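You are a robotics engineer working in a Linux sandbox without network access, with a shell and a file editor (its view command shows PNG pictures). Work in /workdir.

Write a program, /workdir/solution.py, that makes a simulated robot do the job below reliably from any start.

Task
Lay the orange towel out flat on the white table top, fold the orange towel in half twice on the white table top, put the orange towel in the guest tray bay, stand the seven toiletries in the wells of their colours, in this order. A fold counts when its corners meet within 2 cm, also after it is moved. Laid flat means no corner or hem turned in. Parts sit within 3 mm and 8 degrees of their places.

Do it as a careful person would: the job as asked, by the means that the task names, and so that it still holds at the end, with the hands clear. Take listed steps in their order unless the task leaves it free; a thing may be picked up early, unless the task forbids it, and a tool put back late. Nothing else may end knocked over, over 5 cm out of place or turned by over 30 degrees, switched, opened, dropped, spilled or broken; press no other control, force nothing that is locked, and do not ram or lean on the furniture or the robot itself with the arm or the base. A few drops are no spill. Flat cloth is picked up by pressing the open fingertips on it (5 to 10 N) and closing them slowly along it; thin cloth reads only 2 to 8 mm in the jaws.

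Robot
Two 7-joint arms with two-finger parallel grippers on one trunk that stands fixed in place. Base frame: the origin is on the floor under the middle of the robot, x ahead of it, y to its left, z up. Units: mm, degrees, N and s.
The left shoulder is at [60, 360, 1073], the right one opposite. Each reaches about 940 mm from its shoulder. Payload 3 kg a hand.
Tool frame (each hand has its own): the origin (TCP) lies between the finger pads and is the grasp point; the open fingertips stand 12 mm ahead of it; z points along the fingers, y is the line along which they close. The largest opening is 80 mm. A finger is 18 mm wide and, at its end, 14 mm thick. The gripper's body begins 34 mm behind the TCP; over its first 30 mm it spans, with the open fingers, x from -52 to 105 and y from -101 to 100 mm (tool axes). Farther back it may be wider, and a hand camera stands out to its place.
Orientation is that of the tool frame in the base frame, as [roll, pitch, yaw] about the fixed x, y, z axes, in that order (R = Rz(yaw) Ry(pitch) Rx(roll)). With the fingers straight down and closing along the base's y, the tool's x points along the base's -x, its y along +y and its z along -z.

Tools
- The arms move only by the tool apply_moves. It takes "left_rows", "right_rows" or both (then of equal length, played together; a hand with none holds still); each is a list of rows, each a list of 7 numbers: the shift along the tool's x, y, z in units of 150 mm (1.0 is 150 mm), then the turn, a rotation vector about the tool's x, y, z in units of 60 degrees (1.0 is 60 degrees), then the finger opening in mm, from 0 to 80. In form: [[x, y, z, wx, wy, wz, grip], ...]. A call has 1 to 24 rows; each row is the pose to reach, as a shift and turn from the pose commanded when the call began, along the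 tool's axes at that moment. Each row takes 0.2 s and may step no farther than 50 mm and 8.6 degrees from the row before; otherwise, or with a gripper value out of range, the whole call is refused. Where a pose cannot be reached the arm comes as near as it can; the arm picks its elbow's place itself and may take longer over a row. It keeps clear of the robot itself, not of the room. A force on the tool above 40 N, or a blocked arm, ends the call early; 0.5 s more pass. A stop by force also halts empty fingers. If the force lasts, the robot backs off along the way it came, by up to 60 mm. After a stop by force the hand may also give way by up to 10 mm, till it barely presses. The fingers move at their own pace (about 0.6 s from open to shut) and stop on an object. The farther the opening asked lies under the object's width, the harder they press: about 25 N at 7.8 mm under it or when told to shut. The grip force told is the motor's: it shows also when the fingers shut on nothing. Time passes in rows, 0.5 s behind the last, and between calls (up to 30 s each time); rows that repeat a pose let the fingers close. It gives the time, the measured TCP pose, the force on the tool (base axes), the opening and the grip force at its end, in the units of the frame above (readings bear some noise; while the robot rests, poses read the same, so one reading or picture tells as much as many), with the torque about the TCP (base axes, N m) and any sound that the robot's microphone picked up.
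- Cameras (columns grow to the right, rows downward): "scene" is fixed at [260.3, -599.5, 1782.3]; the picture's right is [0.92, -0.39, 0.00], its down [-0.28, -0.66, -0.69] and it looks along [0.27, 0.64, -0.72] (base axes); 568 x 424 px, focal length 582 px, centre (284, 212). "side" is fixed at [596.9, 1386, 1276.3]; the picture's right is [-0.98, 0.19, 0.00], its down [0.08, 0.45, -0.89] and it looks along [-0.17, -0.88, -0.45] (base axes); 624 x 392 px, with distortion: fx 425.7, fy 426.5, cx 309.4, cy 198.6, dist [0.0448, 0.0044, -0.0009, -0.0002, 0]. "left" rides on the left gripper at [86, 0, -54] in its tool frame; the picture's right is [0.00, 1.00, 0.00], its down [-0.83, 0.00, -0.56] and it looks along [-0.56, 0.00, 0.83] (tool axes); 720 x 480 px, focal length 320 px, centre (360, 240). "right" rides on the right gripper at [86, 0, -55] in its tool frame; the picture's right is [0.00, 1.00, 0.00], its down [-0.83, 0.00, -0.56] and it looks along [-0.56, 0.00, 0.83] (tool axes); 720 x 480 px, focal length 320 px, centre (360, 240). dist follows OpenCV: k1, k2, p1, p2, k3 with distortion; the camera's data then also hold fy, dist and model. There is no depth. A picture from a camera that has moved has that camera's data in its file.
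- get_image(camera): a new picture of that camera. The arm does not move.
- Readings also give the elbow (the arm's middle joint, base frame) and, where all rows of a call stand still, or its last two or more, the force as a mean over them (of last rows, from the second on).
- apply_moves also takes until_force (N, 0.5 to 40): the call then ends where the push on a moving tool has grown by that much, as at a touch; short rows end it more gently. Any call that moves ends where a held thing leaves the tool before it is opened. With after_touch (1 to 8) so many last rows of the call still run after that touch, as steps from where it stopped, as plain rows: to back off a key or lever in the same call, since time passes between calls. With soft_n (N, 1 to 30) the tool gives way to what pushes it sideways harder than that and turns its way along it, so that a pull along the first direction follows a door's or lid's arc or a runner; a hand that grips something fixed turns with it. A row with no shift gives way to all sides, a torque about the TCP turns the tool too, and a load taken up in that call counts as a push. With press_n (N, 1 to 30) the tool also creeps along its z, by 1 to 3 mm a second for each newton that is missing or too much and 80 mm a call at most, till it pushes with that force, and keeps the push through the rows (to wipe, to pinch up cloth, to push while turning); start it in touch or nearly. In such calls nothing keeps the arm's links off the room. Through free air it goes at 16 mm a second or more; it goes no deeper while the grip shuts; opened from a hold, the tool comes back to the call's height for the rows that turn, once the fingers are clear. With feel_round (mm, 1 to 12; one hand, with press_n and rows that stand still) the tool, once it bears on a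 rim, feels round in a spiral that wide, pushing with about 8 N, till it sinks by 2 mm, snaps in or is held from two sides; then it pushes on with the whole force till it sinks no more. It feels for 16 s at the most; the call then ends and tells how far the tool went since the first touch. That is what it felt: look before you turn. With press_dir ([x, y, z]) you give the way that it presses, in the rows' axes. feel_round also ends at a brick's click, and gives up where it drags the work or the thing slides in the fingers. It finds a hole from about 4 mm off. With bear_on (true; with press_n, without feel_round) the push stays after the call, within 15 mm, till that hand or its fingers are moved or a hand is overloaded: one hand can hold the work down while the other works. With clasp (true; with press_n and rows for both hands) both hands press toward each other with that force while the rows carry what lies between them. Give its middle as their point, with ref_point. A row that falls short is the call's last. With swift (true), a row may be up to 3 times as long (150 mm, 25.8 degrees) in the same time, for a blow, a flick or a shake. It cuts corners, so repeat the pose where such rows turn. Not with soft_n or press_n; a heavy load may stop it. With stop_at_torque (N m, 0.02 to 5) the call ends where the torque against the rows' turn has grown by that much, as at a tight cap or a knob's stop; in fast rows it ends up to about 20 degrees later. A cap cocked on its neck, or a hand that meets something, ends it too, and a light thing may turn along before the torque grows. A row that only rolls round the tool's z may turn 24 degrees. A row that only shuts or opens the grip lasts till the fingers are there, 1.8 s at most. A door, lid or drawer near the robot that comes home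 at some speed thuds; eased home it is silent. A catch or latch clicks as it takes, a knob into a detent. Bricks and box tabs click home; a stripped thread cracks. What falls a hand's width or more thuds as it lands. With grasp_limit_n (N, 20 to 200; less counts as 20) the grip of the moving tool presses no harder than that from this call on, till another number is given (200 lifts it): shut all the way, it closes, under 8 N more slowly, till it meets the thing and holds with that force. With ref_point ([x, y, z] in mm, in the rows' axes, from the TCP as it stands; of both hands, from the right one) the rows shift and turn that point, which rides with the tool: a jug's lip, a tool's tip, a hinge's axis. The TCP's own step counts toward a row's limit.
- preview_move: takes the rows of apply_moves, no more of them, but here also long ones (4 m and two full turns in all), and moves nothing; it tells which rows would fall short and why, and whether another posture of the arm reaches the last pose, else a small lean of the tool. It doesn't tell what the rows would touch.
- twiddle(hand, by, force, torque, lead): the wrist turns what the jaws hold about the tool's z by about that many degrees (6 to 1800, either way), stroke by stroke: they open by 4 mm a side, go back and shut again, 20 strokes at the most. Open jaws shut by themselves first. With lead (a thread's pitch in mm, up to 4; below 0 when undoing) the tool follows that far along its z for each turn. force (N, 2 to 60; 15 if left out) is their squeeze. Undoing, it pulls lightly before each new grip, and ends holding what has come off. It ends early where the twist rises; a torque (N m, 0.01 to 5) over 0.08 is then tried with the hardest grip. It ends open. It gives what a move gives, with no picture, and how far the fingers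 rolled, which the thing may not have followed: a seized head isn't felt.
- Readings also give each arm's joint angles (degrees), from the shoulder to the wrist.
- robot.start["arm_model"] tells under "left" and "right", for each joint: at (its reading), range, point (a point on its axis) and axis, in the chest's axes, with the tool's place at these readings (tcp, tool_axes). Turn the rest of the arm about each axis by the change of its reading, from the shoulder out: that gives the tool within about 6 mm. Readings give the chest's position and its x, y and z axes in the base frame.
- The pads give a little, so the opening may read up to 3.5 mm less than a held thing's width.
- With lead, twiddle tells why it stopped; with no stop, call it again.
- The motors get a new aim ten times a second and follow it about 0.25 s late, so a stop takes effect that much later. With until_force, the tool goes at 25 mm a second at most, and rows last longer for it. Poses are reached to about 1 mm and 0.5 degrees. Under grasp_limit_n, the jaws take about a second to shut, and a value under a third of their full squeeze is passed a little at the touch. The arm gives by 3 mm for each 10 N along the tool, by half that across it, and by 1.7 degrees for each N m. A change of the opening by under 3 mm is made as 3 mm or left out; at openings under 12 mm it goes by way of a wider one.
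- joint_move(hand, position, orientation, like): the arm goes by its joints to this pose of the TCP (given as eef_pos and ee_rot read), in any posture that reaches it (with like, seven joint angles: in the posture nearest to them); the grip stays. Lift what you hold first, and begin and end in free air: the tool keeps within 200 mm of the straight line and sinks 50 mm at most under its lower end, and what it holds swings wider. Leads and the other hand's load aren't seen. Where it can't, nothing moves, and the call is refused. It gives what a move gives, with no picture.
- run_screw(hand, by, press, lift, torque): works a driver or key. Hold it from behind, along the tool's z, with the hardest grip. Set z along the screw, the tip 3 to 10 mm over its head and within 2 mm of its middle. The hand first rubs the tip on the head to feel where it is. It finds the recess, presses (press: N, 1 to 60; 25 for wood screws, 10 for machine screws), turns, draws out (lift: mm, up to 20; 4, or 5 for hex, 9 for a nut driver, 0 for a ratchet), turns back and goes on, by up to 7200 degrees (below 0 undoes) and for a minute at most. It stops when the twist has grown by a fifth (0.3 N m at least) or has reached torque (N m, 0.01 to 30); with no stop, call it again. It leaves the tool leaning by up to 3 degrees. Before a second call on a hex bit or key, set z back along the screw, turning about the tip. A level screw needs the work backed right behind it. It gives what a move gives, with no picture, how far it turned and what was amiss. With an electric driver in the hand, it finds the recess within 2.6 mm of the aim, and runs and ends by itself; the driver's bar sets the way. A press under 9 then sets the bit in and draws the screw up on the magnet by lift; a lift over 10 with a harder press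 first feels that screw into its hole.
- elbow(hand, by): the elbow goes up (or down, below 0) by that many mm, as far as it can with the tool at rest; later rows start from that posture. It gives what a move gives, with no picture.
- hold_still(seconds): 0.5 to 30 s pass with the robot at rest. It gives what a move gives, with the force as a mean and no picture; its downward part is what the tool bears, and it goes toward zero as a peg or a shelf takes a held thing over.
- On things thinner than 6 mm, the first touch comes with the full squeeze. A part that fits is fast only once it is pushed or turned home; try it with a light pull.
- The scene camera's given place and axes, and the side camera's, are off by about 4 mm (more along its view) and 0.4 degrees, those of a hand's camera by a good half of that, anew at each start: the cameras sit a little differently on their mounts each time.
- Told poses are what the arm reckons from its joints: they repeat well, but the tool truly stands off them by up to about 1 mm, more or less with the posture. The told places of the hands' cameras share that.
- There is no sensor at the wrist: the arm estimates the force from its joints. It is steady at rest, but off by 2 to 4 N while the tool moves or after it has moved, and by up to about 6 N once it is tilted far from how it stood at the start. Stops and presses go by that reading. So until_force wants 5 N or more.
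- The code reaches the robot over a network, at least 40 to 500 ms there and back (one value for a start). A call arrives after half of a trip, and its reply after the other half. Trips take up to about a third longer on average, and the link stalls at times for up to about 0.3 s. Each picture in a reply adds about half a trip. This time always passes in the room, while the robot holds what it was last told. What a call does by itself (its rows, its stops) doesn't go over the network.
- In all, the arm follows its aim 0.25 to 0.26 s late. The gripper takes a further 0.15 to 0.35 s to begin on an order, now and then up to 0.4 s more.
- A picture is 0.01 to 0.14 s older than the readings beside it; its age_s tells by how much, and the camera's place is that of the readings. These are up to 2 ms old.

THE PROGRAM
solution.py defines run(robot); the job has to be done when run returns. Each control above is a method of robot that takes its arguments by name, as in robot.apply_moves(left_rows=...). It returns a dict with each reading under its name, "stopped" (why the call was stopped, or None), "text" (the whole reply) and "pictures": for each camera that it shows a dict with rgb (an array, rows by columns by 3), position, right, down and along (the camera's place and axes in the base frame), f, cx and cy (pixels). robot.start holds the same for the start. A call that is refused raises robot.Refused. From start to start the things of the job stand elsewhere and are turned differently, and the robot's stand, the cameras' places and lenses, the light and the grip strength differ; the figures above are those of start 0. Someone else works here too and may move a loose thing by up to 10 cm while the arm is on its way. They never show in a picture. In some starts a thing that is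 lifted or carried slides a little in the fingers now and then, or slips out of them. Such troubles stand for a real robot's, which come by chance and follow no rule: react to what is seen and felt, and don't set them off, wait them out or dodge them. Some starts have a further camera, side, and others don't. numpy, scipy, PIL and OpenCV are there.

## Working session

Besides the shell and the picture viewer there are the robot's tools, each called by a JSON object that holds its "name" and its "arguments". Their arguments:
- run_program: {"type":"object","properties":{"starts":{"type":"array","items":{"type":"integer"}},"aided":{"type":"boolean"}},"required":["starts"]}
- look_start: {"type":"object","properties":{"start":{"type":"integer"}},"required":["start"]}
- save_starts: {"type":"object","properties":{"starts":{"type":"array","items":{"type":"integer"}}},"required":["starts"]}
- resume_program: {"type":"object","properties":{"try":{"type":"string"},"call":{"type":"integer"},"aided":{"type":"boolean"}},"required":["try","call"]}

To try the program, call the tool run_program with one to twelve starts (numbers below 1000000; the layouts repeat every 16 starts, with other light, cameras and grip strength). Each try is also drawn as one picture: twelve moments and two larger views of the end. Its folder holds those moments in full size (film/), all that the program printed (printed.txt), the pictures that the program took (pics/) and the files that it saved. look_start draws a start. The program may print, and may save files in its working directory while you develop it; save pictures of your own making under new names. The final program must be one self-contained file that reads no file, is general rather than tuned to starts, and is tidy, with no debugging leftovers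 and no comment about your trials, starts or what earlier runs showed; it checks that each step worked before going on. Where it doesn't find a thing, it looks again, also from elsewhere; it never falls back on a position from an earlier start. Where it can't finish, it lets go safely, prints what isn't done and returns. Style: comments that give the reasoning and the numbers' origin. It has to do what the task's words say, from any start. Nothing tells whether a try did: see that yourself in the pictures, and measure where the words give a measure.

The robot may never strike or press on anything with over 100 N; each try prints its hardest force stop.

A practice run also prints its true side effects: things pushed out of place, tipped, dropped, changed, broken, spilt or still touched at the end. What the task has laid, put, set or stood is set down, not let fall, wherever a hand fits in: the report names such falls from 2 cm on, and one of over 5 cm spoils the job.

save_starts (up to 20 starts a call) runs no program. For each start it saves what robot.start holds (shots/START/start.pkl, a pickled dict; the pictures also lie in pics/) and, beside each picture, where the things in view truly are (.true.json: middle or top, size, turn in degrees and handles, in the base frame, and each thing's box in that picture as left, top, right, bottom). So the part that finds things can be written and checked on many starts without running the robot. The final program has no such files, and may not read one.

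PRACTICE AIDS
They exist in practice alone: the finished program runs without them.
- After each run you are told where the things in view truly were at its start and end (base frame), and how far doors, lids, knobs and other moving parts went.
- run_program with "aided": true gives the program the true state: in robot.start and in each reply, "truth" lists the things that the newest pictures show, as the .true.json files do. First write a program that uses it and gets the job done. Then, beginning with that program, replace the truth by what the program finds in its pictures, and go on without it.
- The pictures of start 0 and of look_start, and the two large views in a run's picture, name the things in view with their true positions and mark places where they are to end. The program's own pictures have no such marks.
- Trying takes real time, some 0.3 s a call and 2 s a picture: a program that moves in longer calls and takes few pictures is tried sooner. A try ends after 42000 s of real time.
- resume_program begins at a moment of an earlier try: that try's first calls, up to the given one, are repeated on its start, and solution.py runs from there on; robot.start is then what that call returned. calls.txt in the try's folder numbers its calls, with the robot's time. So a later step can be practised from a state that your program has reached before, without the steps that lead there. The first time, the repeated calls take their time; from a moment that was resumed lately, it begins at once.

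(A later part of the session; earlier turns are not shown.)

```bash
cd /workdir; cat p/a_arms.py p/c_room.py p/d_outline.py
```

```text
"""Lay out and fold the orange towel, put it in the tray's bay, stand the toiletries in their wells.

Lengths are in mm and angles in degrees, in the robot's base frame. Everything is found with the two
hand cameras, and is looked at again just before it is touched, since loose things may be moved.
"""
import collections
import contextlib
import itertools
import operator

import cv2
import numpy as np
from scipy import ndimage, optimize, sparse, spatial
from scipy.spatial.transform import Rotation

HANDS = ('left', 'right')
SIDE = {'left': 1, 'right': -1}
SHOULDER = {'left': np.array([60., 360, 1073]), 'right': np.array([60., -360, 1073])}
CAMERA = np.array([85.5, 0, -54])   # a hand camera's place in the tool frame
CAMERA_TILT = 34.2                  # angle between its view and the fingers
TABLE = 740.                        # height of the table top
TRAVEL = TABLE + 150                # fingertips at this height clear everything that stands on the table
WIDTH, LENGTH, LAYER = 295., 477., 3.   # the flat towel's size, as measured in pictures, and its thickness


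class Trouble(Exception):
    """A step went wrong; the caller looks again and retries, or gives up."""


# ---------------------------------------------------------------- geometry

def norm(v):
    return float(np.linalg.norm(v))


def unit(v):
    return np.array(v, float) / max(norm(v), 1e-9)


def bearing(v):
    return np.degrees(np.arctan2(v[1], v[0]))


def heading(angle):
    return np.array([np.cos(np.radians(angle)), np.sin(np.radians(angle))])


def normal(v):
    """v turned left by a right angle."""
    return np.array([-v[1], v[0]])


def wrap(angle, middle=0.):
    return (angle - middle + 180) % 360 - 180 + middle


# A pose is [x, y, z, yaw, lean_x, lean_y, grip]. At yaw 0 the fingers close along the base's y and the
# camera is on the robot's side. The lean tells where the fingers point, in degrees from straight down.
# Yaw is kept unwrapped, so that interpolating it never winds the wrist through its end stop.

def axes(pose):
    lean = Rotation.from_rotvec([pose[5], -pose[4], 0], degrees=True)
    return (lean * Rotation.from_euler('z', pose[3], degrees=True)).as_matrix() @ np.diag([-1., 1, -1])


def lifted(pose, by, grip=None):
    pose = pose + by * np.eye(7)[2]
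    pose[6] = pose[6] if grip is None else grip
    return pose


def pitched(point, yaw, pitch, grip):
    """A pose that leans about the jaws' closing line; the camera sinks with a pitch above 0."""
    return np.array([*point, yaw, *(pitch * heading(yaw)), grip])


def middle_yaw(hand, xy):
    """The yaw at which the last joint (range -209 to 119) is in the middle of its travel."""
    return bearing(np.asarray(xy[:2]) - SHOULDER[hand][:2]) - 45 * SIDE[hand]


def easy_yaw(hand, xy, yaw, limit=140):
    """This yaw, or the one opposite (the jaws are symmetric) if the wrist would be near its stop."""
    middle = middle_yaw(hand, xy)
    return wrap(yaw if abs(wrap(yaw - middle)) < limit else yaw + 180, middle)


def stretch(hand, pose):
    """Distance from shoulder to wrist, which lies 207 behind the TCP and 88 off the tool's axis."""
    z = axes(pose)[:, 2]
    w = pose[:3] - SHOULDER[hand] - 207 * z
    return norm(w - 88 * unit(w - (w @ z) * z))


def in_reach(hand, pose):
    """Upper arm and forearm span 719 when straight and 241 when the elbow is as shut as the robot lets it go.

    The space just in front of the other shoulder belongs to the other arm.
    """
    return 243 < stretch(hand, pose) < 708 and (pose[0] > 300 or pose[1] * SIDE[hand] > -300)


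def least_lean(hand, point):
    """The smallest lean toward or away from the shoulder with which the hand reaches a point."""
    out = unit(point[:2] - SHOULDER[hand][:2])
    for angle in sorted(range(-40, 61, 2), key=abs):
        if 246 < stretch(hand, np.array([*point[:3], 0, *(angle * out), 0])) < 705:
            break
    return angle * out


def round_shoulder(hand, pose):
    """The pose, moved outward if the elbow would have to shut too far for it."""
    pose = pose.copy()
    while stretch(hand, pose) < 243:
        pose[:2] += 2 * unit(pose[:2] - SHOULDER[hand][:2])
    return pose


# ---------------------------------------------------------------- arms

class Arms:
    """Moves the hands through absolute poses and keeps track of what was commanded."""

    def __init__(self, robot):
        self.robot = robot
        self.reply = robot.hold_still(seconds=.5)
        self.pose = {hand: self.measured(hand) for hand in HANDS}
        for hand in HANDS:
            self.pose[hand][6] = 0 if self.reply[hand + '_gripper_force'] > 10 else min(80, round(self.gap(hand)))
        self.free_x = 660.      # up to here a hand can turn and lean without meeting the wall's rail
        self.mount = {}         # each hand camera's mounting error, found in its first picture

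    def gap(self, hand):
        return self.reply[hand + '_finger_gap']

    def measured(self, hand):
        turn = Rotation.from_euler('xyz', self.reply[hand + '_ee_rot'], degrees=True).as_matrix()
        point, z = np.array(self.reply[hand + '_eef_pos']), turn[:, 2]
        lean = unit(z[:2]) * np.degrees(np.arctan2(norm(z[:2]), -z[2]))
        x = Rotation.from_rotvec([-lean[1], lean[0], 0], degrees=True).apply(turn[:, 0])
        return np.array([*point, wrap(bearing(-x), middle_yaw(hand, point)), *lean, 0.])

    def sync(self, hand):
        self.pose[hand][:6] = self.measured(hand)[:6]

    @staticmethod
    def changed(hand, pose, xy=None, z=None, yaw=None, lean=None, grip=None):
        """A copy of the pose with some parts replaced; a moved hand leans as little as it can."""
        pose = pose.copy()
        for where, value in ((slice(0, 2), xy), (2, z), (3, yaw), (slice(4, 6), lean), (6, grip)):
            if value is not None:
                pose[where] = value
        if lean is None and (xy is not None or z is not None):
            pose[4:6] = least_lean(hand, pose)
        return pose

    def plan(self, ways, step):
        """Cuts the hands' ways into rows of at most `step` mm and 7.8 degrees (the limit is 8.6)."""
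        rows, last = [], {hand: self.pose[hand] for hand in ways}
        for marks in zip(*ways.values()):
            goal = {hand: self.changed(hand, last[hand], **mark) if isinstance(mark, dict) else np.array(mark, float)
                    for hand, mark in zip(ways, marks)}
            moves = [goal[hand] - last[hand] for hand in ways]
            count = int(np.ceil(max(max(1, norm(d[:3]) / step, norm(d[3:6]) / 7.8) for d in moves) - 1e-6))
            rows += [{hand: last[hand] + d * (i + 1) / count for hand, d in zip(ways, moves)} for i in range(count)]
            last = goal
        return rows

    def relative(self, hand, pose):
        back = axes(self.pose[hand]).T
        turn = Rotation.from_matrix(back @ axes(pose)).as_rotvec(degrees=True)
        return [float(v) for v in (*(back @ (pose - self.pose[hand])[:3] / 150), *(turn / 60), np.clip(pose[6], 0, 80))]

    def move(self, ways, step=45., least_gap=None, **options):
        """Takes each hand along its way, a list of poses or of changes to the pose before.

        Returns why the robot stopped early, or None. A stop that was not asked for raises Trouble.
        With least_gap, the way ends as soon as the fingers are found to have closed past that.
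        """
        rows = self.plan(ways, step)
        rows = self.plan({hand: [round_shoulder(hand, row[hand]) for row in rows] for hand in ways}, step + 2)
        while rows:
            batch, rows = rows[:24], rows[24:]
            try:
                self.reply = self.robot.apply_moves(
                    **{hand + '_rows': [self.relative(hand, row[hand]) for row in batch] for hand in ways}, **options)
            except self.robot.Refused as refusal:
                raise Trouble(f'a move was refused: {refusal}') from refusal
            stopped = self.reply['stopped']
            for hand in ways:
                self.pose[hand] = batch[-1][hand].copy()
                if stopped or 'press_n' in options:
                    self.sync(hand)
            if least_gap and any(self.gap(hand) < least_gap for hand in ways):
                return 'slipped'
            if not stopped:
                if any(norm((self.measured(hand) - self.pose[hand])[:3]) > 20 for hand in ways):
                    log([l for l in self.reply['text'].split('\n') if 'short' in l])
                    for hand in ways:
                        self.sync(hand)
                    raise Trouble('the arm fell short of its aim')
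                continue
            if 'left the' not in stopped:
                if options.keys() & {'until_force', 'feel_round'}:
                    return stopped
                raise Trouble(f'the arm was stopped: {stopped}')
            # Cloth settling in the jaws is also told as a loss, so finish the way and judge afterwards.
            done = np.argmin([sum(norm((row[h] - self.pose[h])[:6]) + .1 * abs(row[h][6] - self.gap(h)) for h in ways)
                              for row in batch])
            rest = batch[min(done + 1, len(batch) - 1):] + rows
            for hand in ways:
                self.pose[hand][6] = batch[done][hand][6]
            rows = self.plan({hand: [row[hand] for row in rest] for hand in ways}, step)
        return None

    def can_follow(self, hand, *way):
        rows = self.plan({hand: list(way)}, 150)
        rows = [self.relative(hand, rows[i][hand]) for i in np.unique(np.linspace(0, len(rows) - 1, 24).round().astype(int))]
        text = self.robot.preview_move(**{hand + '_rows': rows})['text']
        log('PREVIEW', text)
        return 'short by' not in text

    def go(self, hand, *way, **options):
        return self.move({hand: list(way)}, **options)

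    def withdrawn(self, hand):
        """The way up to travel height and back from the wall, without turning."""
        up = self.pose[hand].copy()
        up[2] = max(up[2], TRAVEL)
        back = up.copy()
        back[0] = min(back[0], self.free_x)
        if not in_reach(hand, back):
            back[4:6] = least_lean(hand, back)
        return [up, back]

    def park(self, *hands):
        """Out to the hand's own side, where it hinders neither the other arm nor its view."""
        spots = {hand: np.array([340., 680 * SIDE[hand]]) for hand in hands}
        ways = {hand: self.withdrawn(hand) + [dict(xy=spot, z=TABLE + 280, yaw=0, grip=80)]
                for hand, spot in spots.items() if norm(self.pose[hand][:2] - spot) > 10}
        for hand in ways:
            self.unwind(hand)
            ways[hand][:2] = self.withdrawn(hand)
        if ways:
            self.move(ways)

    def unwind(self, hand):
        """Elbow and forearm drift sideways over many moves, toward their stops; this sets them upright again."""
        joints = self.reply[hand + '_joint angles']
        if abs(joints[2]) < 55 and abs(joints[4]) < 85:
            return
        with contextlib.suppress(Trouble):
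            self.go(hand, *self.withdrawn(hand))
            self.go(hand, lifted(self.pose[hand], max(TABLE + 230 - self.pose[hand][2], 0)))
        out = np.clip(bearing(self.pose[hand][:2] - SHOULDER[hand][:2]), -45, 45)
        spot = SHOULDER[hand][:2] + 430 * heading(out)
        try:
            self.reply = self.robot.joint_move(hand=hand, position=[*spot.tolist(), TABLE + 260], orientation=[180, 0, 180],
                                               like=[float(out), -10, 0, 140, 0, 50, float(out)])
        except self.robot.Refused:
            self.reply = self.robot.elbow(hand=hand, by=200)
        self.sync(hand)

    def make_room(self, hand, xy):
        """Parks the other hand if it is empty and near the place where this one is going."""
        other = HANDS[hand == 'left']
        if self.pose[other][6] > 10 and SIDE[other] * (self.pose[other][1] - xy[1]) < 450:
            self.park(other)

    @staticmethod
    def viewpoint(xy, height, pitch=0., yaw=0.):
        """The pose that puts the camera over xy, looking `pitch` away from straight down toward `yaw`."""
        pose = pitched(np.zeros(3), yaw, pitch - CAMERA_TILT, 80)
        pose[:3] = np.array([*xy, TABLE + height]) - axes(pose) @ CAMERA
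        return pose

    def picture(self, hand):
        shot = self.robot.get_image(camera=hand)['pictures'][hand]
        if hand not in self.mount and self.gap(hand) > 79:
            self.mount[hand] = Picture(shot).mount()
        return Picture(shot, self.gap(hand), self.mount.get(hand, np.zeros(4)))

    def look(self, hand, xy, height, pitch=0., yaw=0.):
        """A picture from over xy, or from as near to that as the arm gets, aimed at the same spot."""
        aim = xy + height * np.tan(np.radians(pitch)) * heading(yaw)
        for back in range(0, 400, 15):
            eye = xy + back * unit(SHOULDER[hand][:2] - xy)
            pose = self.viewpoint(eye, height, np.degrees(np.arctan((aim - eye) @ heading(yaw) / height)), yaw)
            if stretch(hand, pose) < 690 and pose[0] < self.free_x + 30:
                break
        self.unwind(hand)
        self.make_room(hand, xy)
        self.go(hand, *self.withdrawn(hand), pose, pose)    # the repeated row lets the arm settle
        self.sync(hand)
        return self.picture(hand)

# ---------------------------------------------------------------- the room

# The hand behind its fingers as boxes in the tool frame: body, the box on its back, camera, wrist.
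HAND_BOXES = [((-32, 32), (-102, 102), (-105, -34)), ((-53, -30), (-40, 40), (-100, -34)),
              ((30, 120), (-24, 24), (-100, -40)), ((-55, 55), (-55, 55), (-270, -100))]
WALL_FITTINGS = 75.     # how far the rail and the hand towel on it stand out from the wall


def hand_corners(pose):
    """The corners of each of the hand's boxes, fingers last."""
    return np.array([box_corners(box) for box in HAND_BOXES + finger_boxes(pose[6])]) @ axes(pose).T + pose[:3]


class Room:
    """What is known of the table, the tray and the bottles, kept up to date from the pictures."""

    def __init__(self, arms):
        self.arms = arms
        self.loose = {}         # name -> (foot, axis) of the bottles that are not in their wells
        self.cloth = np.zeros((0, 3))       # points on the towel while it is on the table
        self.site = None        # the near right corner of the place kept free for laying out the towel
        self.bay_top = Tray.FLOOR
        self.upset = set()      # names of the bottles that may have fallen over
        self.mirages = []       # places where a closer look showed no lying bottle after all
        self.seated = set()     # names of the bottles that are in their wells
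        self.tray = self.near = self.far = self.left = self.right = None
        self.bare_wall = np.array([])       # values of y at which nothing hangs on the wall

    def survey(self):
        """Finds the tray, the table's edges and the bottles."""
        arms, pictures = self.arms, []
        for x, y, height in ((420, 280, 480), (480, 200, 520), (400, 480, 520)):
            arms.move({hand: [arms.viewpoint((x, y * SIDE[hand]), height, 12)] * 2 for hand in HANDS})
            pictures += [arms.picture(hand) for hand in HANDS]
            self.tray = next(filter(None, map(Tray.find, pictures)), None)
            if self.tray is None:
                continue
            # The search for each edge starts on the table, just outside the tray.
            low, high = self.tray.outline().min(0), self.tray.outline().max(0)
            self.near = table_edge(pictures, 0, self.tray.centre[0], -1, (high[1] + 30, high[1] + 600))
            self.left = table_edge(pictures, 1, high[1] + 50, 1, (low[0], high[0] + 200))
            self.right = table_edge(pictures, 1, low[1] - 25, -1, (low[0], high[0] + 200))
            if None not in (self.near, self.left, self.right):
                break
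        else:
            raise Trouble('the tray or the edges of the table were not found')
        pictures += self.scan()
        self.far = table_edge(pictures, 0, high[0] + 50, 1, (self.right + 30, self.left - 30))
        if self.far is None:
            raise Trouble('the far edge of the table was not found')
        arms.free_x = self.far - 230
        # The hand towel hangs down to about the bottles' caps; where it isn't seen to be absent, it counts as there.
        ys = np.arange(self.right - 100, self.left + 100, 10.)
        strip = grid(ys, TABLE + np.arange(100, 160., 10), self.far - WALL_FITTINGS + 10)[..., [2, 0, 1]]
        seen = sum(p.sample(p.clear, strip).sum(1) for p in pictures)
        blue = sum(p.sample(p.clear * p.colour('pale blue'), strip).sum(1) for p in pictures)
        self.bare_wall = ys[ndimage.binary_erosion((seen > 1.5) & (blue < .25 * seen), iterations=3)]

    def find_tray(self):
        """Looks for the tray again, where it was and then round about."""
        for shift in ((0, 0), (0, -120), (0, 120), (100, 0)):
            x, y = self.tray.centre + shift
            tray = Tray.find(self.arms.look('right' if y < 60 else 'left', (max(x - 110, 380), y), 480, 12))
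            if tray is not None:
                self.tray = tray
                return
        raise Trouble('the tray was not found')

    def scan(self):
        """Looks along the table for the bottles, from more places while one is in doubt. Returns the pictures."""
        pictures, best = [], {}
        x = min(self.near + 215, 560)
        views = [(x, self.right + along, 330, 35) for along in (170, 390, 610)]
        views += [(x - 70, self.right + along, 400, 8) for along in (230, 520)]
        views += [(x + 50, self.right + along, 300, 25) for along in (500, 280, 80)] + [(x - 20, self.right + 850, 420, 20)]
        for x, y, height, pitch in views:
            if len(pictures) >= 3 and all(name in best and best[name][2] > .65 for name in BOTTLES.keys() - self.seated):
                break
            pictures.append(self.arms.look('right' if y < 60 else 'left', (x, y), height, pitch))
            for name, sighting in self.sightings(pictures[-1]).items():
                best[name] = max(sighting, best.get(name, sighting), key=SCORE)
        # A place known from close by is better than a sighting from afar, unless the bottle has moved.
        for name, (foot, axis, score) in best.items():
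            if name not in self.loose or score > .65 and norm(foot - self.loose[name][0]) > 20:
                self.loose[name] = foot, axis
        return pictures

    def floor(self, xy):
        """The height of what a bottle would rest on: table, tray, or the towel in the bay."""
        uv = self.tray.local(xy)
        in_bay = np.all(np.abs(uv - Tray.BAY) < Tray.BAY_HALF, axis=-1)
        return np.where(in_bay, self.bay_top, np.where(np.all(np.abs(uv) < Tray.HALF, axis=-1), Tray.RIM, TABLE))

    def places(self, step, margin=10):
        """A grid of points on the table and the tray."""
        far = self.far or self.near + 700
        xy = grid(np.arange(self.near + margin, far - margin, step), np.arange(self.right + margin, self.left - margin, step), 0)
        return raised(xy[..., :2], self.floor(xy[..., :2]))

    def crowds(self, xy, site, margin=0):
        """Whether a bottle here is in the way of the towel, laid out from this site, or of the hands that work on it."""
        x, y = (xy - site + [-margin, margin]).T
        beyond, beside = np.abs(self.tray.local(xy) - Tray.BAY - [0, 14]).T - margin    # from where it is let go in the bay
        return (x < WIDTH + 60) & (y > -140) | (x < WIDTH + 135) & (y > -60) | (beyond < 250) & (beside < 68)

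    def free_spots(self, near):
        """Places on the table with room for the hand all round, the nearest first."""
        spots = self.places(30, 90).reshape(-1, 3)
        spots = spots[np.any(np.abs(self.tray.local(spots[:, :2])) > Tray.HALF + 60, axis=1) & (spots[:, 0] < self.far - 120)]
        if self.site is not None:
            spots = spots[~self.crowds(spots[:, :2], self.site, 20)]
        crowd = np.linalg.norm(spots[:, None, :2] - self.obstacles()[::5, :2], axis=-1).min(1)
        return spots[np.argsort(np.linalg.norm(spots[:, :2] - near, axis=1) + 8 * np.maximum(110 - crowd, 0)
                                + 3 * np.maximum(spots[:, 0] - self.far + 170, 0))]

    def unhidden(self, picture):
        """A mask that leaves out the seated bottles."""
        mask = np.ones_like(picture.clear)
        for name in self.seated:
            picture.cover(mask, BOTTLES[name].body(self.tray.seat(name)), 2)
        return mask

    def sightings(self, picture):
        """Name -> (foot, axis, score) of the loose bottles that the picture shows, standing or lying."""
        places, found, ignore = self.places(3).reshape(-1, 3), {}, self.unhidden(picture)
        for index in range(7):
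            picture.cover(ignore, self.tray.patch(index).reshape(-1, 3), 0)
        for name in sorted(BOTTLES.keys() - self.seated, key='white'.__eq__):   # white last: labels are white too
            bottle = BOTTLES[name]
            best = bottle.find(picture, places, UP, ignore)
            if best[2] < .64 and name in self.upset:
                real = np.all([np.linalg.norm(places - place, axis=1) > 60 for place in self.mirages + [0]], axis=0)
                best = max(best, bottle.find_lying(picture, places[real], ignore), key=SCORE)
            if best[2] > (.54 if best[1][2] > .5 else .48):
                found[name] = best
                picture.cover(ignore, bottle.body(*best[:2]), 0)
        return found

    def confirm(self, picture, name, ways=(1,)):
        """Corrects the places of the bottles from a close picture, which must show the named one."""
        foot, axis = self.loose.pop(name)
        standing = {n: seen[:2] for n, seen in self.sightings(picture).items() if seen[2] > .62 and seen[1][2] > .5}
        self.loose.update(standing)
        if axis[2] < .5 and name not in standing:
            *place, score = BOTTLES[name].fit_lying(picture, foot, axis, ways)
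            log('   lying', *place, score)
            if score > .45:
                self.loose[name] = tuple(place)
                return
            self.mirages.append(foot + axis * BOTTLES[name].height / 2)
        if axis[2] < .5 or name not in standing:
            raise Trouble(f'the {name} bottle is not where it was')

    def check_wells(self):
        """Finds out which bottles stand in their wells, from beside the row, where a wrong height would show."""
        spot = self.tray.point([0, Tray.WELL + 85])
        picture = self.arms.look('right', spot, 320, 0, easy_yaw('right', spot, self.tray.angle + 90))
        tray = self.tray.refined(picture, 6, ignore=self.unhidden(picture))
        if tray.match < .35:
            raise Trouble('the tray is not where it was')
        self.tray, self.seated = tray, set()
        for name, bottle in BOTTLES.items():
            seat = tray.seat(name)
            feet = grid(*(seat[:2, None] + np.arange(-12, 13, 2.)), seat[2]).reshape(-1, 3)
            foot, _, score = bottle.find(picture, feet, span=(WELL_DEPTH + 10, 99))
            log('   well', name, foot - seat, score)
            if score > .4 and norm(foot - seat) < 4:
                self.seated.add(name)
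                self.loose.pop(name, None)

    def obstacles(self, without=None, cloth=True):
        """Points on all the bottles but one, on the tray's rim and on the towel."""
        bodies = [BOTTLES[name].body(*place) for name, place in self.loose.items() if name != without]
        bodies += [BOTTLES[name].body(self.tray.seat(name)) for name in self.seated]
        corners = self.tray.point((Tray.HALF - 4) * [[1, 1], [1, -1], [-1, -1], [-1, 1]])
        rim = raised(np.linspace(corners, np.roll(corners, 1, axis=0), 25).reshape(-1, 2), Tray.RIM)
        return np.vstack(bodies + [rim] + [self.cloth] * cloth)

    def clearance(self, pose, obstacles):
        """The least distance of the hand from the obstacles, the wall, the tray and, but for the fingers, the table."""
        turn, boxes = axes(pose), np.array(HAND_BOXES + finger_boxes(pose[6]), float)
        local = ((obstacles - pose[:3]) @ turn)[:, None]
        outside = np.maximum(boxes[..., 0] - local, local - boxes[..., 1])
        gap = np.min(np.linalg.norm(np.maximum(outside, 0), axis=-1) + np.minimum(outside.max(-1), 0))
        corners = hand_corners(pose)
        x, y, z = corners.reshape(-1, 3).T
        wall = self.far - x - np.where(z > TABLE + 280, WALL_FITTINGS, 8)
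        # The hand towel hangs free, so it may be brushed where a bottle stands right under it.
        hung = (z > TABLE + 85) & (np.abs(y[:, None] - np.append(self.bare_wall, np.inf)).min(1) > 6)
        soft = np.where(hung, (self.far - x - WALL_FITTINGS + 28) / 2, np.inf)
        body = corners[:len(HAND_BOXES)].reshape(-1, 3)
        over_tray = np.all(np.abs(self.tray.local(body[:, :2])) < Tray.HALF + 25, axis=1)
        height = body[:, 2] - np.where(over_tray, max(Tray.RIM, self.bay_top), TABLE)
        return min(gap, wall.min(), soft.min(), height.min())

# ---------------------------------------------------------------- the towel as seen from above

# `sides` point along the outline and `inward` between them; `bend` is how far the outline strays from the sides.
Corner = collections.namedtuple('Corner', 'point angle sides inward bend')


class Outline:
    """The towel in one picture, drawn on a level plane with a 1 mm grid."""

    def __init__(self, picture, room, z=TABLE + LAYER):
        self.origin = np.array([room.near - 40, room.right])
        points = grid(np.arange(self.origin[0], room.far), np.arange(room.right, room.left + 10), z)
        self.rgb, seen = picture.sample(picture.rgb, points), picture.sample(picture.clear, points) > .99
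        orange = ndimage.binary_opening((picture.sample(picture.colour('towel'), points) > .5) & seen, iterations=2)
        self.mask = ndimage.binary_fill_holes(largest(orange))
        self.area = self.mask.sum() / (WIDTH * LENGTH)      # as a share of the flat towel's
        if self.area < .02:
            raise Trouble('the towel is not in view')
        self.points = points[self.mask][:, :2]
        self.centre = self.points.mean(0)
        self.unseen = ndimage.binary_dilation(~seen, iterations=4)
        self.whole = not np.any(self.mask & self.unseen)
        # The contour runs anticlockwise in steps of 1 mm.
        line = max(cv2.findContours(self.mask.astype(np.uint8), cv2.RETR_EXTERNAL, cv2.CHAIN_APPROX_NONE)[0], key=len)
        line = ndimage.gaussian_filter1d(line[:, 0, ::-1].astype(float), 1.2, axis=0, mode='wrap')
        line = line if cv2.contourArea(line.astype(np.float32), True) > 0 else line[::-1]
        run = np.cumsum(np.linalg.norm(line - np.roll(line, 1, axis=0), axis=1))
        self.contour = self.origin + np.stack([np.interp(np.arange(run[-1]), run, v, period=run[-1]) for v in line.T], 1)
        self.corners = [corner for corner in self.find_corners() if corner.point[0] > room.near and corner.point[1] < room.left]

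    def at(self, image, xy):
        return ndimage.map_coordinates(image, np.moveaxis(xy - self.origin, -1, 0), order=1, mode='nearest')

    def find_corners(self, arm=32):
        back, ahead = (np.roll(self.contour, by, axis=0) - self.contour for by in (arm, -arm))
        angles = (bearing(back.T) - bearing(ahead.T)) % 360
        corners = []
        for i in np.nonzero((angles == ndimage.minimum_filter1d(angles, 41, mode='wrap')) & (angles < 130))[0]:
            if self.at(self.unseen, self.contour[i:i + 1])[0]:
                continue
            # Blur rounds the tip, so the corner is taken where its two sides would meet.
            sides = [self.contour.take(i + way * np.arange(6, arm + 6), axis=0, mode='wrap') for way in (-1, 1)]
            a, b = (unit(side[-8:].mean(0) - side[:8].mean(0)) for side in sides)
            bend = max(np.ptp(side @ normal(u)) for side, u in zip(sides, (a, b)))
            point = np.linalg.lstsq([normal(a), normal(b)], [sides[0].mean(0) @ normal(a), sides[1].mean(0) @ normal(b)])[0]
            if norm(point - self.contour[i]) > 6:
                point, bend = self.contour[i], bend + 3
            corners.append(Corner(point, (bearing(a) - bearing(b)) % 360, (a, b), unit(a + b), bend))
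        return corners

    def edge(self, start, end):
        """The share of the way between two points along which a hem or its shadow shows."""
        along = unit(end - start)
        offsets = grid(np.arange(20, norm(end - start) - 20), np.arange(-30, 31.), 0)
        light = self.at(self.rgb[..., 0] + self.rgb[..., 2], start + offsets[..., :2] @ np.array([along, normal(along)]))
        steps = np.abs(ndimage.gaussian_filter(np.log(light + .02), (5, 1.2), order=(0, 1)))[::4]
        best = np.zeros(steps.shape[1])
        for row in np.minimum(steps / .03, 1):      # the best path that strays by 1 mm in 4 at most
            best = ndimage.maximum_filter1d(best, 3) + row
        return best.max() / len(steps)
```

```bash
cd /workdir; cat p/b_see.py
```

```text
# ---------------------------------------------------------------- pictures

# Hue range and least saturation of each colour, after balancing on the white table.
COLOURS = {'red': (-12, 8, .5), 'towel': (10, 29, .3), 'bamboo': (30, 50, .25), 'yellow': (41, 62, .66),
           'green': (110, 160, .35), 'pale blue': (185, 225, .13), 'blue': (212, 240, .5),
           'purple': (255, 295, .3), 'pink': (312, 347, .25)}


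# The straight edges of a wide open finger's pad, in the tool frame, as fitted to hand camera pictures.
PAD_EDGES = (((6.5, 41.5, 12), (6.5, 51.3, 12)), ((6.5, 51.3, 12), (6.5, 51.3, -4.5)),
             ((6.5, 49.3, -4.5), (-9.8, 49.3, -4.5)), ((-9.8, 49.3, -4.5), (-9.8, 42, -4.5)))
PAD_SPAN = 50.


def in_camera(points):
    """Points of the tool frame along the camera's right, down and view."""
    c, s = heading(CAMERA_TILT)
    return (points - CAMERA) @ np.array([[0, 1, 0], [-c, 0, -s], [-s, 0, c]]).T


def box_corners(box):
    return np.array(list(itertools.product(*box)), float)


def finger_boxes(opening):
    """Tip and shank of both fingers as (x, y, z) ranges in the tool frame."""
    half = opening / 2
    return [((-width, width), sorted((side * (half + inner), side * (half + outer))), along)
            for side in (-1, 1) for width, inner, outer, along in ((10, 0, 15, (-10, 12)), (12, 4, 27, (-34, -6)))]


class Picture:
    """A hand camera's picture, white-balanced, with the camera's geometry."""

    def __init__(self, shot, opening=80, mount=(0, 0, 0, 0)):
        told = np.array([shot['right'], shot['down'], shot['along']], float)
        self.position = shot['position'] + np.array(mount[:3]) @ told
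        self.turn = Rotation.from_euler('z', mount[3] / PAD_SPAN).as_matrix() @ told
        self.focal, self.centre = shot['f'], np.array([shot['cx'], shot['cy']]) - .5
        rgb = shot['rgb'].astype(np.float32)
        # The brighter half of the nearly grey pixels is table top.
        some = rgb[::4, ::4].reshape(-1, 3)
        grey = some[some.min(1) >= min(.75, np.percentile(some.min(1) / (some.max(1) + 1), 90)) * (some.max(1) + 1)]
        self.rgb = rgb / np.median(grey[grey.max(1) >= np.median(grey.max(1))], 0)
        self.hue, self.saturation, self.value = cv2.split(
            cv2.cvtColor(cv2.GaussianBlur(self.rgb, (0, 0), .7), cv2.COLOR_RGB2HSV))
        # The hand's own fingers hide a part; the margin is for the camera's uncertain mount.
        self.clear, self.blurred = np.ones(rgb.shape[:2], np.float32), {}
        for box in finger_boxes(opening):
            self.cover(self.clear, shot['position'] + in_camera(box_corners(box)) @ told, 5)

    def mount(self):
        """How the camera truly sits: its shift along its own axes, and its roll as a rise over PAD_SPAN.

        The mount is off by some millimetres, more than a well's play. The black pads of the wide open
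        fingers are in every picture at a known place, so their outline tells the error.
        """
        share = np.linspace(.2, .8, 6)[:, None]
        edges = [in_camera((a + share * (b - a)) * [1, side, 1]) for side in (-1, 1) for a, b in np.array(PAD_EDGES)]
        light = np.log(self.rgb.mean(2) + .03)

        def score(p, image, width):
            roll = Rotation.from_euler('z', p[3] / PAD_SPAN).as_matrix()
            d = (np.array(edges) - p[:3]) @ roll.T
            uv = self.centre + self.focal * d[..., :2] / d[..., 2:]
            out = (uv[:, -1] - uv[:, 0])[:, None, ::-1] * [1, -1] * np.repeat([-1, 1], len(PAD_EDGES))[:, None, None]
            out *= width / np.linalg.norm(out, axis=-1, keepdims=True)
            inside, outside = (ndimage.map_coordinates(image, (uv + k * out).T[::-1], order=1) for k in (-1, 1))
            return np.mean(np.tanh((outside - inside) / 1.5))

        coarse, fine = (cv2.GaussianBlur(light, (0, 0), blur) for blur in (2.5, 1.))
        shifts = np.arange(-6, 7, 1.5)
        p = max(itertools.product(shifts, shifts, (-6, -3, 0, 3, 6), [0]), key=lambda q: score(np.array(q), coarse, 3))
        p = climb(lambda q: score(q, coarse, 3), np.array(p), 1.)[0]
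        return climb(lambda q: score(q, fine, 1), p, .4)[0]

    def project(self, points):
        d = (np.asarray(points, float) - self.position) @ self.turn.T
        return self.centre + self.focal * d[..., :2] / np.maximum(d[..., 2:], 1e-3)

    def cover(self, image, points, margin):
        """Sets the outline of a convex body, and a margin in pixels round it, to zero."""
        hull = cv2.convexHull(np.clip(self.project(points), -5000, 5000).round().astype(np.int32))
        cv2.fillConvexPoly(image, hull, 0)
        cv2.polylines(image, [hull], True, 0, 2 * margin + 1)

    def slopes(self, blur):
        """The products xx, xy and yy of the colours' slopes along columns and rows, blurred by some pixels."""
        if blur not in self.blurred:
            smooth = cv2.GaussianBlur(np.sqrt(self.rgb), (0, 0), 1.)
            x, y = (cv2.Sobel(smooth, -1, *order, scale=1 / 8) for order in ((1, 0), (0, 1)))
            products = np.stack([(x * x).sum(2), (x * y).sum(2), (y * y).sum(2)], -1) * self.clear[..., None]
            self.blurred[blur] = cv2.GaussianBlur(products, (0, 0), blur) if blur else products
        return self.blurred[blur]

    def colour(self, name):
        if name == 'white':
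            return ((self.saturation < .17) & (self.value > .3)).astype(np.float32)
        low, high, saturation = COLOURS[name]
        inside = ((self.hue - low) % 360 < high - low) & (self.saturation > saturation) & (self.value > .12)
        return inside.astype(np.float32)

    def sample(self, image, points):
        """The image's values at a two-dimensional array of points in space; zero outside the picture."""
        uv = self.project(points).astype(np.float32)
        if len(uv) > 30000:     # OpenCV takes no longer arrays
            return np.concatenate([self.sample(image, part) for part in np.array_split(points, 2)])
        return cv2.remap(image, uv[..., 0], uv[..., 1], cv2.INTER_LINEAR)


def grid(xs, ys, z):
    x, y = np.meshgrid(xs, ys, indexing='ij')
    return np.stack([x, y, np.full(x.shape, float(z))], -1)


def largest(mask):
    labels, count = ndimage.label(mask)
    return labels == 1 + np.argmax(np.bincount(labels.ravel())[1:]) if count else mask


def ring(radius, count=16):
    return radius * heading(np.arange(count) * 360 / count).T


def raised(xy, z):
    return np.concatenate([xy, np.broadcast_to(z, xy.shape[:-1])[..., None]], -1)


def climb(score, start, step):
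    """The nearest maximum of a function of a few lengths."""
    simplex = np.vstack([start, start + step * np.eye(len(start))])
    best = optimize.minimize(lambda p: -score(p), start, method='Nelder-Mead',
                             options=dict(initial_simplex=simplex, xatol=.05, fatol=1e-4))
    return best.x, -best.fun


# ---------------------------------------------------------------- table and tray

def table_edge(pictures, axis, start, sign, across):
    """The first straight, long drop in whiteness met going from `start` along an axis; None if unseen."""
    along = start + sign * np.arange(0, 900., 2)
    points = grid(along, np.arange(*across, 4.), TABLE)
    points = points if axis == 0 else points[..., [1, 0, 2]]
    drops = []
    for picture in pictures:
        white = picture.sample(picture.rgb.min(2), points)
        seen = picture.sample(picture.clear, points) > .99
        drops.append(np.ma.masked_array(1 - white[3:] / (white[:-3] + .01), ~(seen[3:] & seen[:-3])))
    drops = np.ma.concatenate(drops, axis=1)
    drop = np.where(drops.count(1) > 20, np.ma.median(drops, axis=1).filled(0), 0)
    found = np.nonzero((drop > .15) & (drop == ndimage.maximum_filter1d(drop, 7)))[0]
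    return along[found[0]] + 3 * sign if len(found) else None


class Tray:
    """The tray's place. Its u axis runs along the row of wells, and v from the wells to the bay.

    Sizes as measured on the tray: 330 x 290 outside, 26 high, floors 6 thick; the bay is 314 x 210;
    the wells share the bay's length evenly, and each has a 30 x 17 colour patch beside it.
    """
    HALF = np.array([165., 145.])
    RIM, FLOOR = TABLE + 26, TABLE + 6
    BAY, BAY_HALF = np.array([0., 32.]), np.array([157., 105.])
    ROW = (np.arange(7) - 3) * 314 / 7
    WELL, PATCH, PATCH_HALF = -118.6, -86.5, np.array([15., 8.5])

    def __init__(self, centre, angle, order=None):
        self.centre, self.angle, self.order = np.array(centre, float), angle, order

    def point(self, uv):
        u = heading(self.angle)
        return self.centre + np.asarray(uv, float) @ np.array([u, normal(u)])

    def local(self, xy):
        u = heading(self.angle)
        return (np.asarray(xy, float) - self.centre) @ np.array([u, normal(u)]).T

    def outline(self):
        return self.point(box_corners(zip(-self.HALF, self.HALF)))

    def well(self, name):
        return self.point([self.ROW[self.order.index(name)], self.WELL])

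    def seat(self, name):
        return raised(self.well(name), self.FLOOR)

    def patch(self, index, scale=1.):
        """Points that fill the colour patch of a well."""
        inside = grid(np.linspace(-1, 1, 5), np.linspace(-1, 1, 4), 0)[..., :2] * self.PATCH_HALF * scale
        return raised(self.point(inside + [self.ROW[index], self.PATCH]), self.RIM)

    @classmethod
    def find(cls, picture):
        """From a picture that shows most of the tray: its outline, then the side that has the patches."""
        points = grid(np.arange(150, 1100., 2), picture.position[1] + np.arange(-700, 700., 2), cls.RIM)
        labels, count = ndimage.label(ndimage.binary_opening(picture.sample(picture.colour('bamboo'), points) > .5))
        masks = [picture.colour(name) for name in BOTTLES]
        for label in range(1, count + 1):
            blob = points[labels == label][:, :2].astype(np.float32)
            if len(blob) * 4 < 30000:
                continue
            centre, size, angle = cv2.minAreaRect(blob)
            if np.abs(np.sort(size) - np.sort(2 * cls.HALF)).max() > 45:
                continue
            for quarter, shift in itertools.product(range(4), (0, -8, 8)):
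                tray = cls(centre, wrap(angle + 90 * quarter))
                tray.centre = tray.point([0, shift])
                match = np.array([[picture.sample(mask, tray.patch(i, .6)).mean() for mask in masks] for i in range(7)])
                wells, names = optimize.linear_sum_assignment(-match)
                if np.sum(match[wells, names] > .5) >= 6:
                    tray.order = [list(BOTTLES)[i] for i in names]
                    return tray.refined(picture, 14)
        return None

    def refined(self, picture, reach=6, focus=None, ignore=1.):
        """The tray shifted and turned so that the rims of its wells and patches lie on the picture's edges.

        With a focus (a well's name) what lies near that well counts most. The result's `match` is
        about 0.5 to 0.85 for a true fit, and under 0.3 if the tray isn't there.
        """
        spots, across = [], []
        for u, name in zip(self.ROW, self.order):
            spots.append([u, self.WELL] + ring(BOTTLES[name].radius + 1, 20))
            across.append(ring(1, 20))
            for side in ring(1, 4).round():
                spots.append([u, self.PATCH] + (side + np.linspace(-.7, .7, 5)[:, None] * normal(side)) * self.PATCH_HALF)
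                across.append(np.tile(side, (5, 1)))
        spots, across = np.vstack(spots), np.vstack(across)
        pivot = np.array([self.ROW[self.order.index(focus)] if focus else 0, self.WELL])
        weight = np.exp(-(spots[:, 0] - pivot[0]) ** 2 / (2 * 50 ** 2)) if focus else 1
        pixel = norm(picture.position - raised(self.point(pivot), self.RIM)) / picture.focal
        image, clear = np.log(picture.rgb + .05), picture.clear * ignore

        def moved(p):       # p: shift of the pivot along u and v, and of a point 135 along the row across it
            tray = Tray(self.centre, self.angle + np.degrees(p[2] / 135), self.order)
            tray.centre += self.point(pivot + p[:2]) - tray.point(pivot)
            return tray

        def score(p, blurred, width):
            points = raised(moved(p).point(spots + np.array([-width, width])[:, None, None] * across), self.RIM)
            seen = picture.sample(clear, points).min(0) * weight
            contrast = np.linalg.norm(np.diff(picture.sample(blurred, points), axis=0)[0], axis=-1)
            return np.sum(seen * np.tanh(contrast / .6)) / max(seen.sum(), 25 if focus else 80)

        coarse, fine = (cv2.GaussianBlur(image, (0, 0), blur) for blur in (1.5 / pixel, max(.8, .6 / pixel)))
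        shifts = np.arange(-reach, reach + 1, 2.)
        p = max(itertools.product(shifts, shifts, [0.]), key=lambda q: score(np.array(q), coarse, 2.5))
        p, match = climb(lambda q: score(q, coarse, 2.5), np.array(p), 2.)
        tray = moved(climb(lambda q: score(q, fine, max(1.2 * pixel, .8)), p, .7)[0])
        tray.match = match
        return tray


WELL_DEPTH = Tray.RIM - Tray.FLOOR


# ---------------------------------------------------------------- bottles

UP = np.array([0, 0, 1.])
SCORE = operator.itemgetter(2)     # of a sighting: (foot, axis, score)
FAINT_EDGE = .006       # slope per pixel just above the cameras' grain


class Bottle:
    """A toiletry: a cylinder with a cap, 15 high, on a bevelled shoulder. Sizes as measured in pictures.

    Its place is given by `foot`, the middle of its bottom, and `axis`, the unit vector toward its cap.
    """

    def __init__(self, name, diameter, height, cap):
        self.name, self.radius, self.height, self.cap = name, diameter / 2, height, cap / 2
        self.shoulder = height - (15 if cap < diameter - 4 else 0)

    def body(self, foot, axis=UP):
        """Points all over the surface."""
        levels = [(self.radius, along) for along in np.linspace(0, self.shoulder + 3, 7)]
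        levels += [(radius, self.height + 3) for radius in (self.cap, self.cap / 3)]
        points = np.vstack([raised(ring(radius, 12), along) for radius, along in levels])
        return foot + Rotation.align_vectors([axis], [UP])[0].apply(points)

    def surface(self, eye, feet, axes, spots):
        """Points and directions on the bottle for each place, as the eye faces it.

        Each spot is (radius, height, angle from the side that faces the eye, runs along the axis).
        """
        radius, along, angle, straight = np.array(spots, float).T
        to_eye = eye - feet
        near = to_eye - np.sum(to_eye * axes, -1, keepdims=True) * axes
        distance = np.linalg.norm(near, axis=-1, keepdims=True) + 1e-6
        near /= distance
        # From close by, the silhouette lies a little short of a right angle from the near side.
        angle = np.radians(angle) - straight * np.sign(angle) * np.arcsin(np.minimum(radius / distance, 1))
        near, side, axes = near[:, None], np.cross(axes, near)[:, None], np.broadcast_to(axes, feet.shape)[:, None]
        c, s = np.cos(angle)[..., None], np.sin(angle)[..., None]
        points = feet[:, None] + along[:, None] * axes + radius[:, None] * (c * near + s * side)
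        return points, np.where(straight[:, None] > 0, axes, c * side - s * near)

    def edges(self, low, high, lying=False):
        """The spots on the bottle's edges between two heights: bevelled foot, sides, the cap's base, sides and top."""
        spots = [(self.radius, 1.5, angle, 0) for angle in np.linspace(-70, 70, 9)]
        spots += [(self.radius, along, angle, 1) for along in np.linspace(4, self.shoulder - 6, 7) for angle in (-90, 90)]
        spots += [(self.cap, self.height, angle, 0) for angle in (range(-75, 90, 25) if lying else range(-165, 180, 30))]
        if self.shoulder < self.height:
            spots += [(self.cap + .5, self.shoulder, angle, 0) for angle in np.linspace(-60, 60, 5)]
            spots += [(self.cap, self.height - down, angle, 1) for down in (3, 6, 9, 12)[:2 + 2 * lying] for angle in (-90, 90)]
        elif lying:     # the jar's lid is as wide as its body; only the seam tells the ends apart
            spots += [(self.radius, self.height - 13, angle, 0) for angle in np.linspace(-60, 60, 7)]
        return [spot for spot in spots if low <= spot[1] <= high]

    def match(self, picture, feet, axes, blur, span=(0, 99)):
        """For each place, how well the edges lie along the picture's, up to 1. Without blur: how sharply."""
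        points, along = self.surface(picture.position, feet, axes, self.edges(*span, abs(axes[0, 2]) < .5))
        dx, dy = np.moveaxis(picture.project(points + along) - picture.project(points), -1, 0)
        xx, xy, yy = np.moveaxis(picture.sample(picture.slopes(blur), points), -1, 0)
        across = np.maximum(xx * dy ** 2 - 2 * xy * dx * dy + yy * dx ** 2, 0) / (dx ** 2 + dy ** 2 + 1e-9)
        return np.mean((2 * across - xx - yy) / (xx + yy + FAINT_EDGE ** 2) if blur else across ** .25, axis=1)

    def refined(self, picture, foot, axis, span):
        """The place shifted along the table, and swung if the bottle lies, till it fits best; and a score."""
        lying = abs(axis[2]) < .5

        def place(p):
            swung = unit(axis + np.cross(UP, axis) * p[-1] * lying / self.height)
            return (foot + [p[0], p[1], 0])[None], swung[None]

        p, score = climb(lambda q: self.match(picture, *place(q), 1., span)[0], np.zeros(2 + lying), 1.)
        feet, axes = place(climb(lambda q: self.match(picture, *place(q), 0, span)[0], p, .5)[0])
        return feet[0], axes[0], score

    def find(self, picture, feet, axes=UP, ignore=1., span=(0, 99)):
        """The best of the places at which the cap has the right colour: (foot, axis, score up to 1)."""
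        axes = np.broadcast_to(axes, feet.shape)
        mask = picture.colour(self.name) * picture.clear * ignore
        keep = picture.sample(mask, (feet + (self.height - 5) * axes)[:, None])[:, 0] > .5
        if keep.any():
            cap = [(self.cap * .8, self.height - down, angle, 0) for down in (1, 6, 12) for angle in (-50, 0, 50)]
            keep[keep] = picture.sample(mask, self.surface(picture.position, feet[keep], axes[keep], cap)[0]).mean(1) > .7
        if not keep.any():
            return feet[0], axes[0], 0.
        feet, axes = feet[keep], axes[keep]
        rough = self.match(picture, feet, axes, 2., span)
        some = np.argsort(rough)[-300:]
        best = some[np.argmax(rough[some] + 2 * self.match(picture, feet[some], axes[some], .7, span))]
        return self.refined(picture, feet[best], axes[best], span)

    def find_lying(self, picture, places, ignore):
        """As find, for the bottle lying with its cap over one of the places, where the picture has an edge nearby."""
        caps = places + self.radius * UP
        energy = picture.slopes(4.)[..., ::2].sum(2)
        edgy = picture.colour(self.name) * picture.clear * ignore * (energy > 2.5 * np.median(energy))
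        caps = caps[picture.sample(edgy, caps[:, None])[:, 0] > .5]
        caps = caps[::1 + len(caps) // 3000]
        if not len(caps):
            return places[0], UP, 0.
        axes = np.tile(raised(ring(1, 36), 0), (len(caps), 1))
        foot, axis, _ = self.find(picture, np.repeat(caps, 36, axis=0) - (self.height - 5) * axes, axes, ignore)
        return self.fit_lying(picture, foot, axis)

    def fit_lying(self, picture, foot, axis, ways=(1, -1)):
        """The long sides of a lying bottle fit well also when shifted or reversed, so its ends are searched for."""
        along, across, turn = box_corners((np.arange(-24, 25, 1.5), np.arange(-9, 10, 1.5), np.arange(-12, 13, 4))).T
        middles = foot + np.outer(along + self.height / 2, axis) + np.outer(across, np.cross(UP, axis))
        axes = raised(heading(bearing(axis) + turn).T, 0)
        return max((self.find(picture, middles - way * self.height / 2 * axes, way * axes) for way in ways), key=SCORE)

    def held_foot(self, picture, expected):
        """Where the foot of the held bottle is, if it is at the expected height; and a score.

        The rims of the label and of the well run alongside the foot's edge, which is the outermost
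        one that has no wood on its inner side.
        """
        near = raised(unit((picture.position - expected)[:2]), 0)
        feet = expected + np.outer(np.arange(8, -8, -.5), near)
        wood = (np.abs(picture.hue - 33) < 20) & (picture.saturation > .2) & (picture.colour(self.name) < .5)
        inner = self.surface(picture.position, feet, UP, [(self.radius - 2, 1.5, a, 0) for a in range(-30, 31, 10)])[0]
        score = self.match(picture, feet, UP[None], .7, (0, 2)) * (1 - picture.sample(wood.astype(np.float32), inner).mean(1))
        foot = feet[np.argmax((score > .8 * score.max()) & (score == ndimage.maximum_filter1d(score, 5)))]
        foot, _, score = self.refined(picture, foot, UP, (0, 20))
        return foot, score


BOTTLES = {bottle.name: bottle for bottle in (
    Bottle('red', 34, 47, 33), Bottle('blue', 32, 71, 25), Bottle('pink', 32, 71, 25), Bottle('white', 28, 75.5, 20.5),
    Bottle('yellow', 28, 81, 21), Bottle('green', 28, 81, 21), Bottle('purple', 25, 86, 18))}
```

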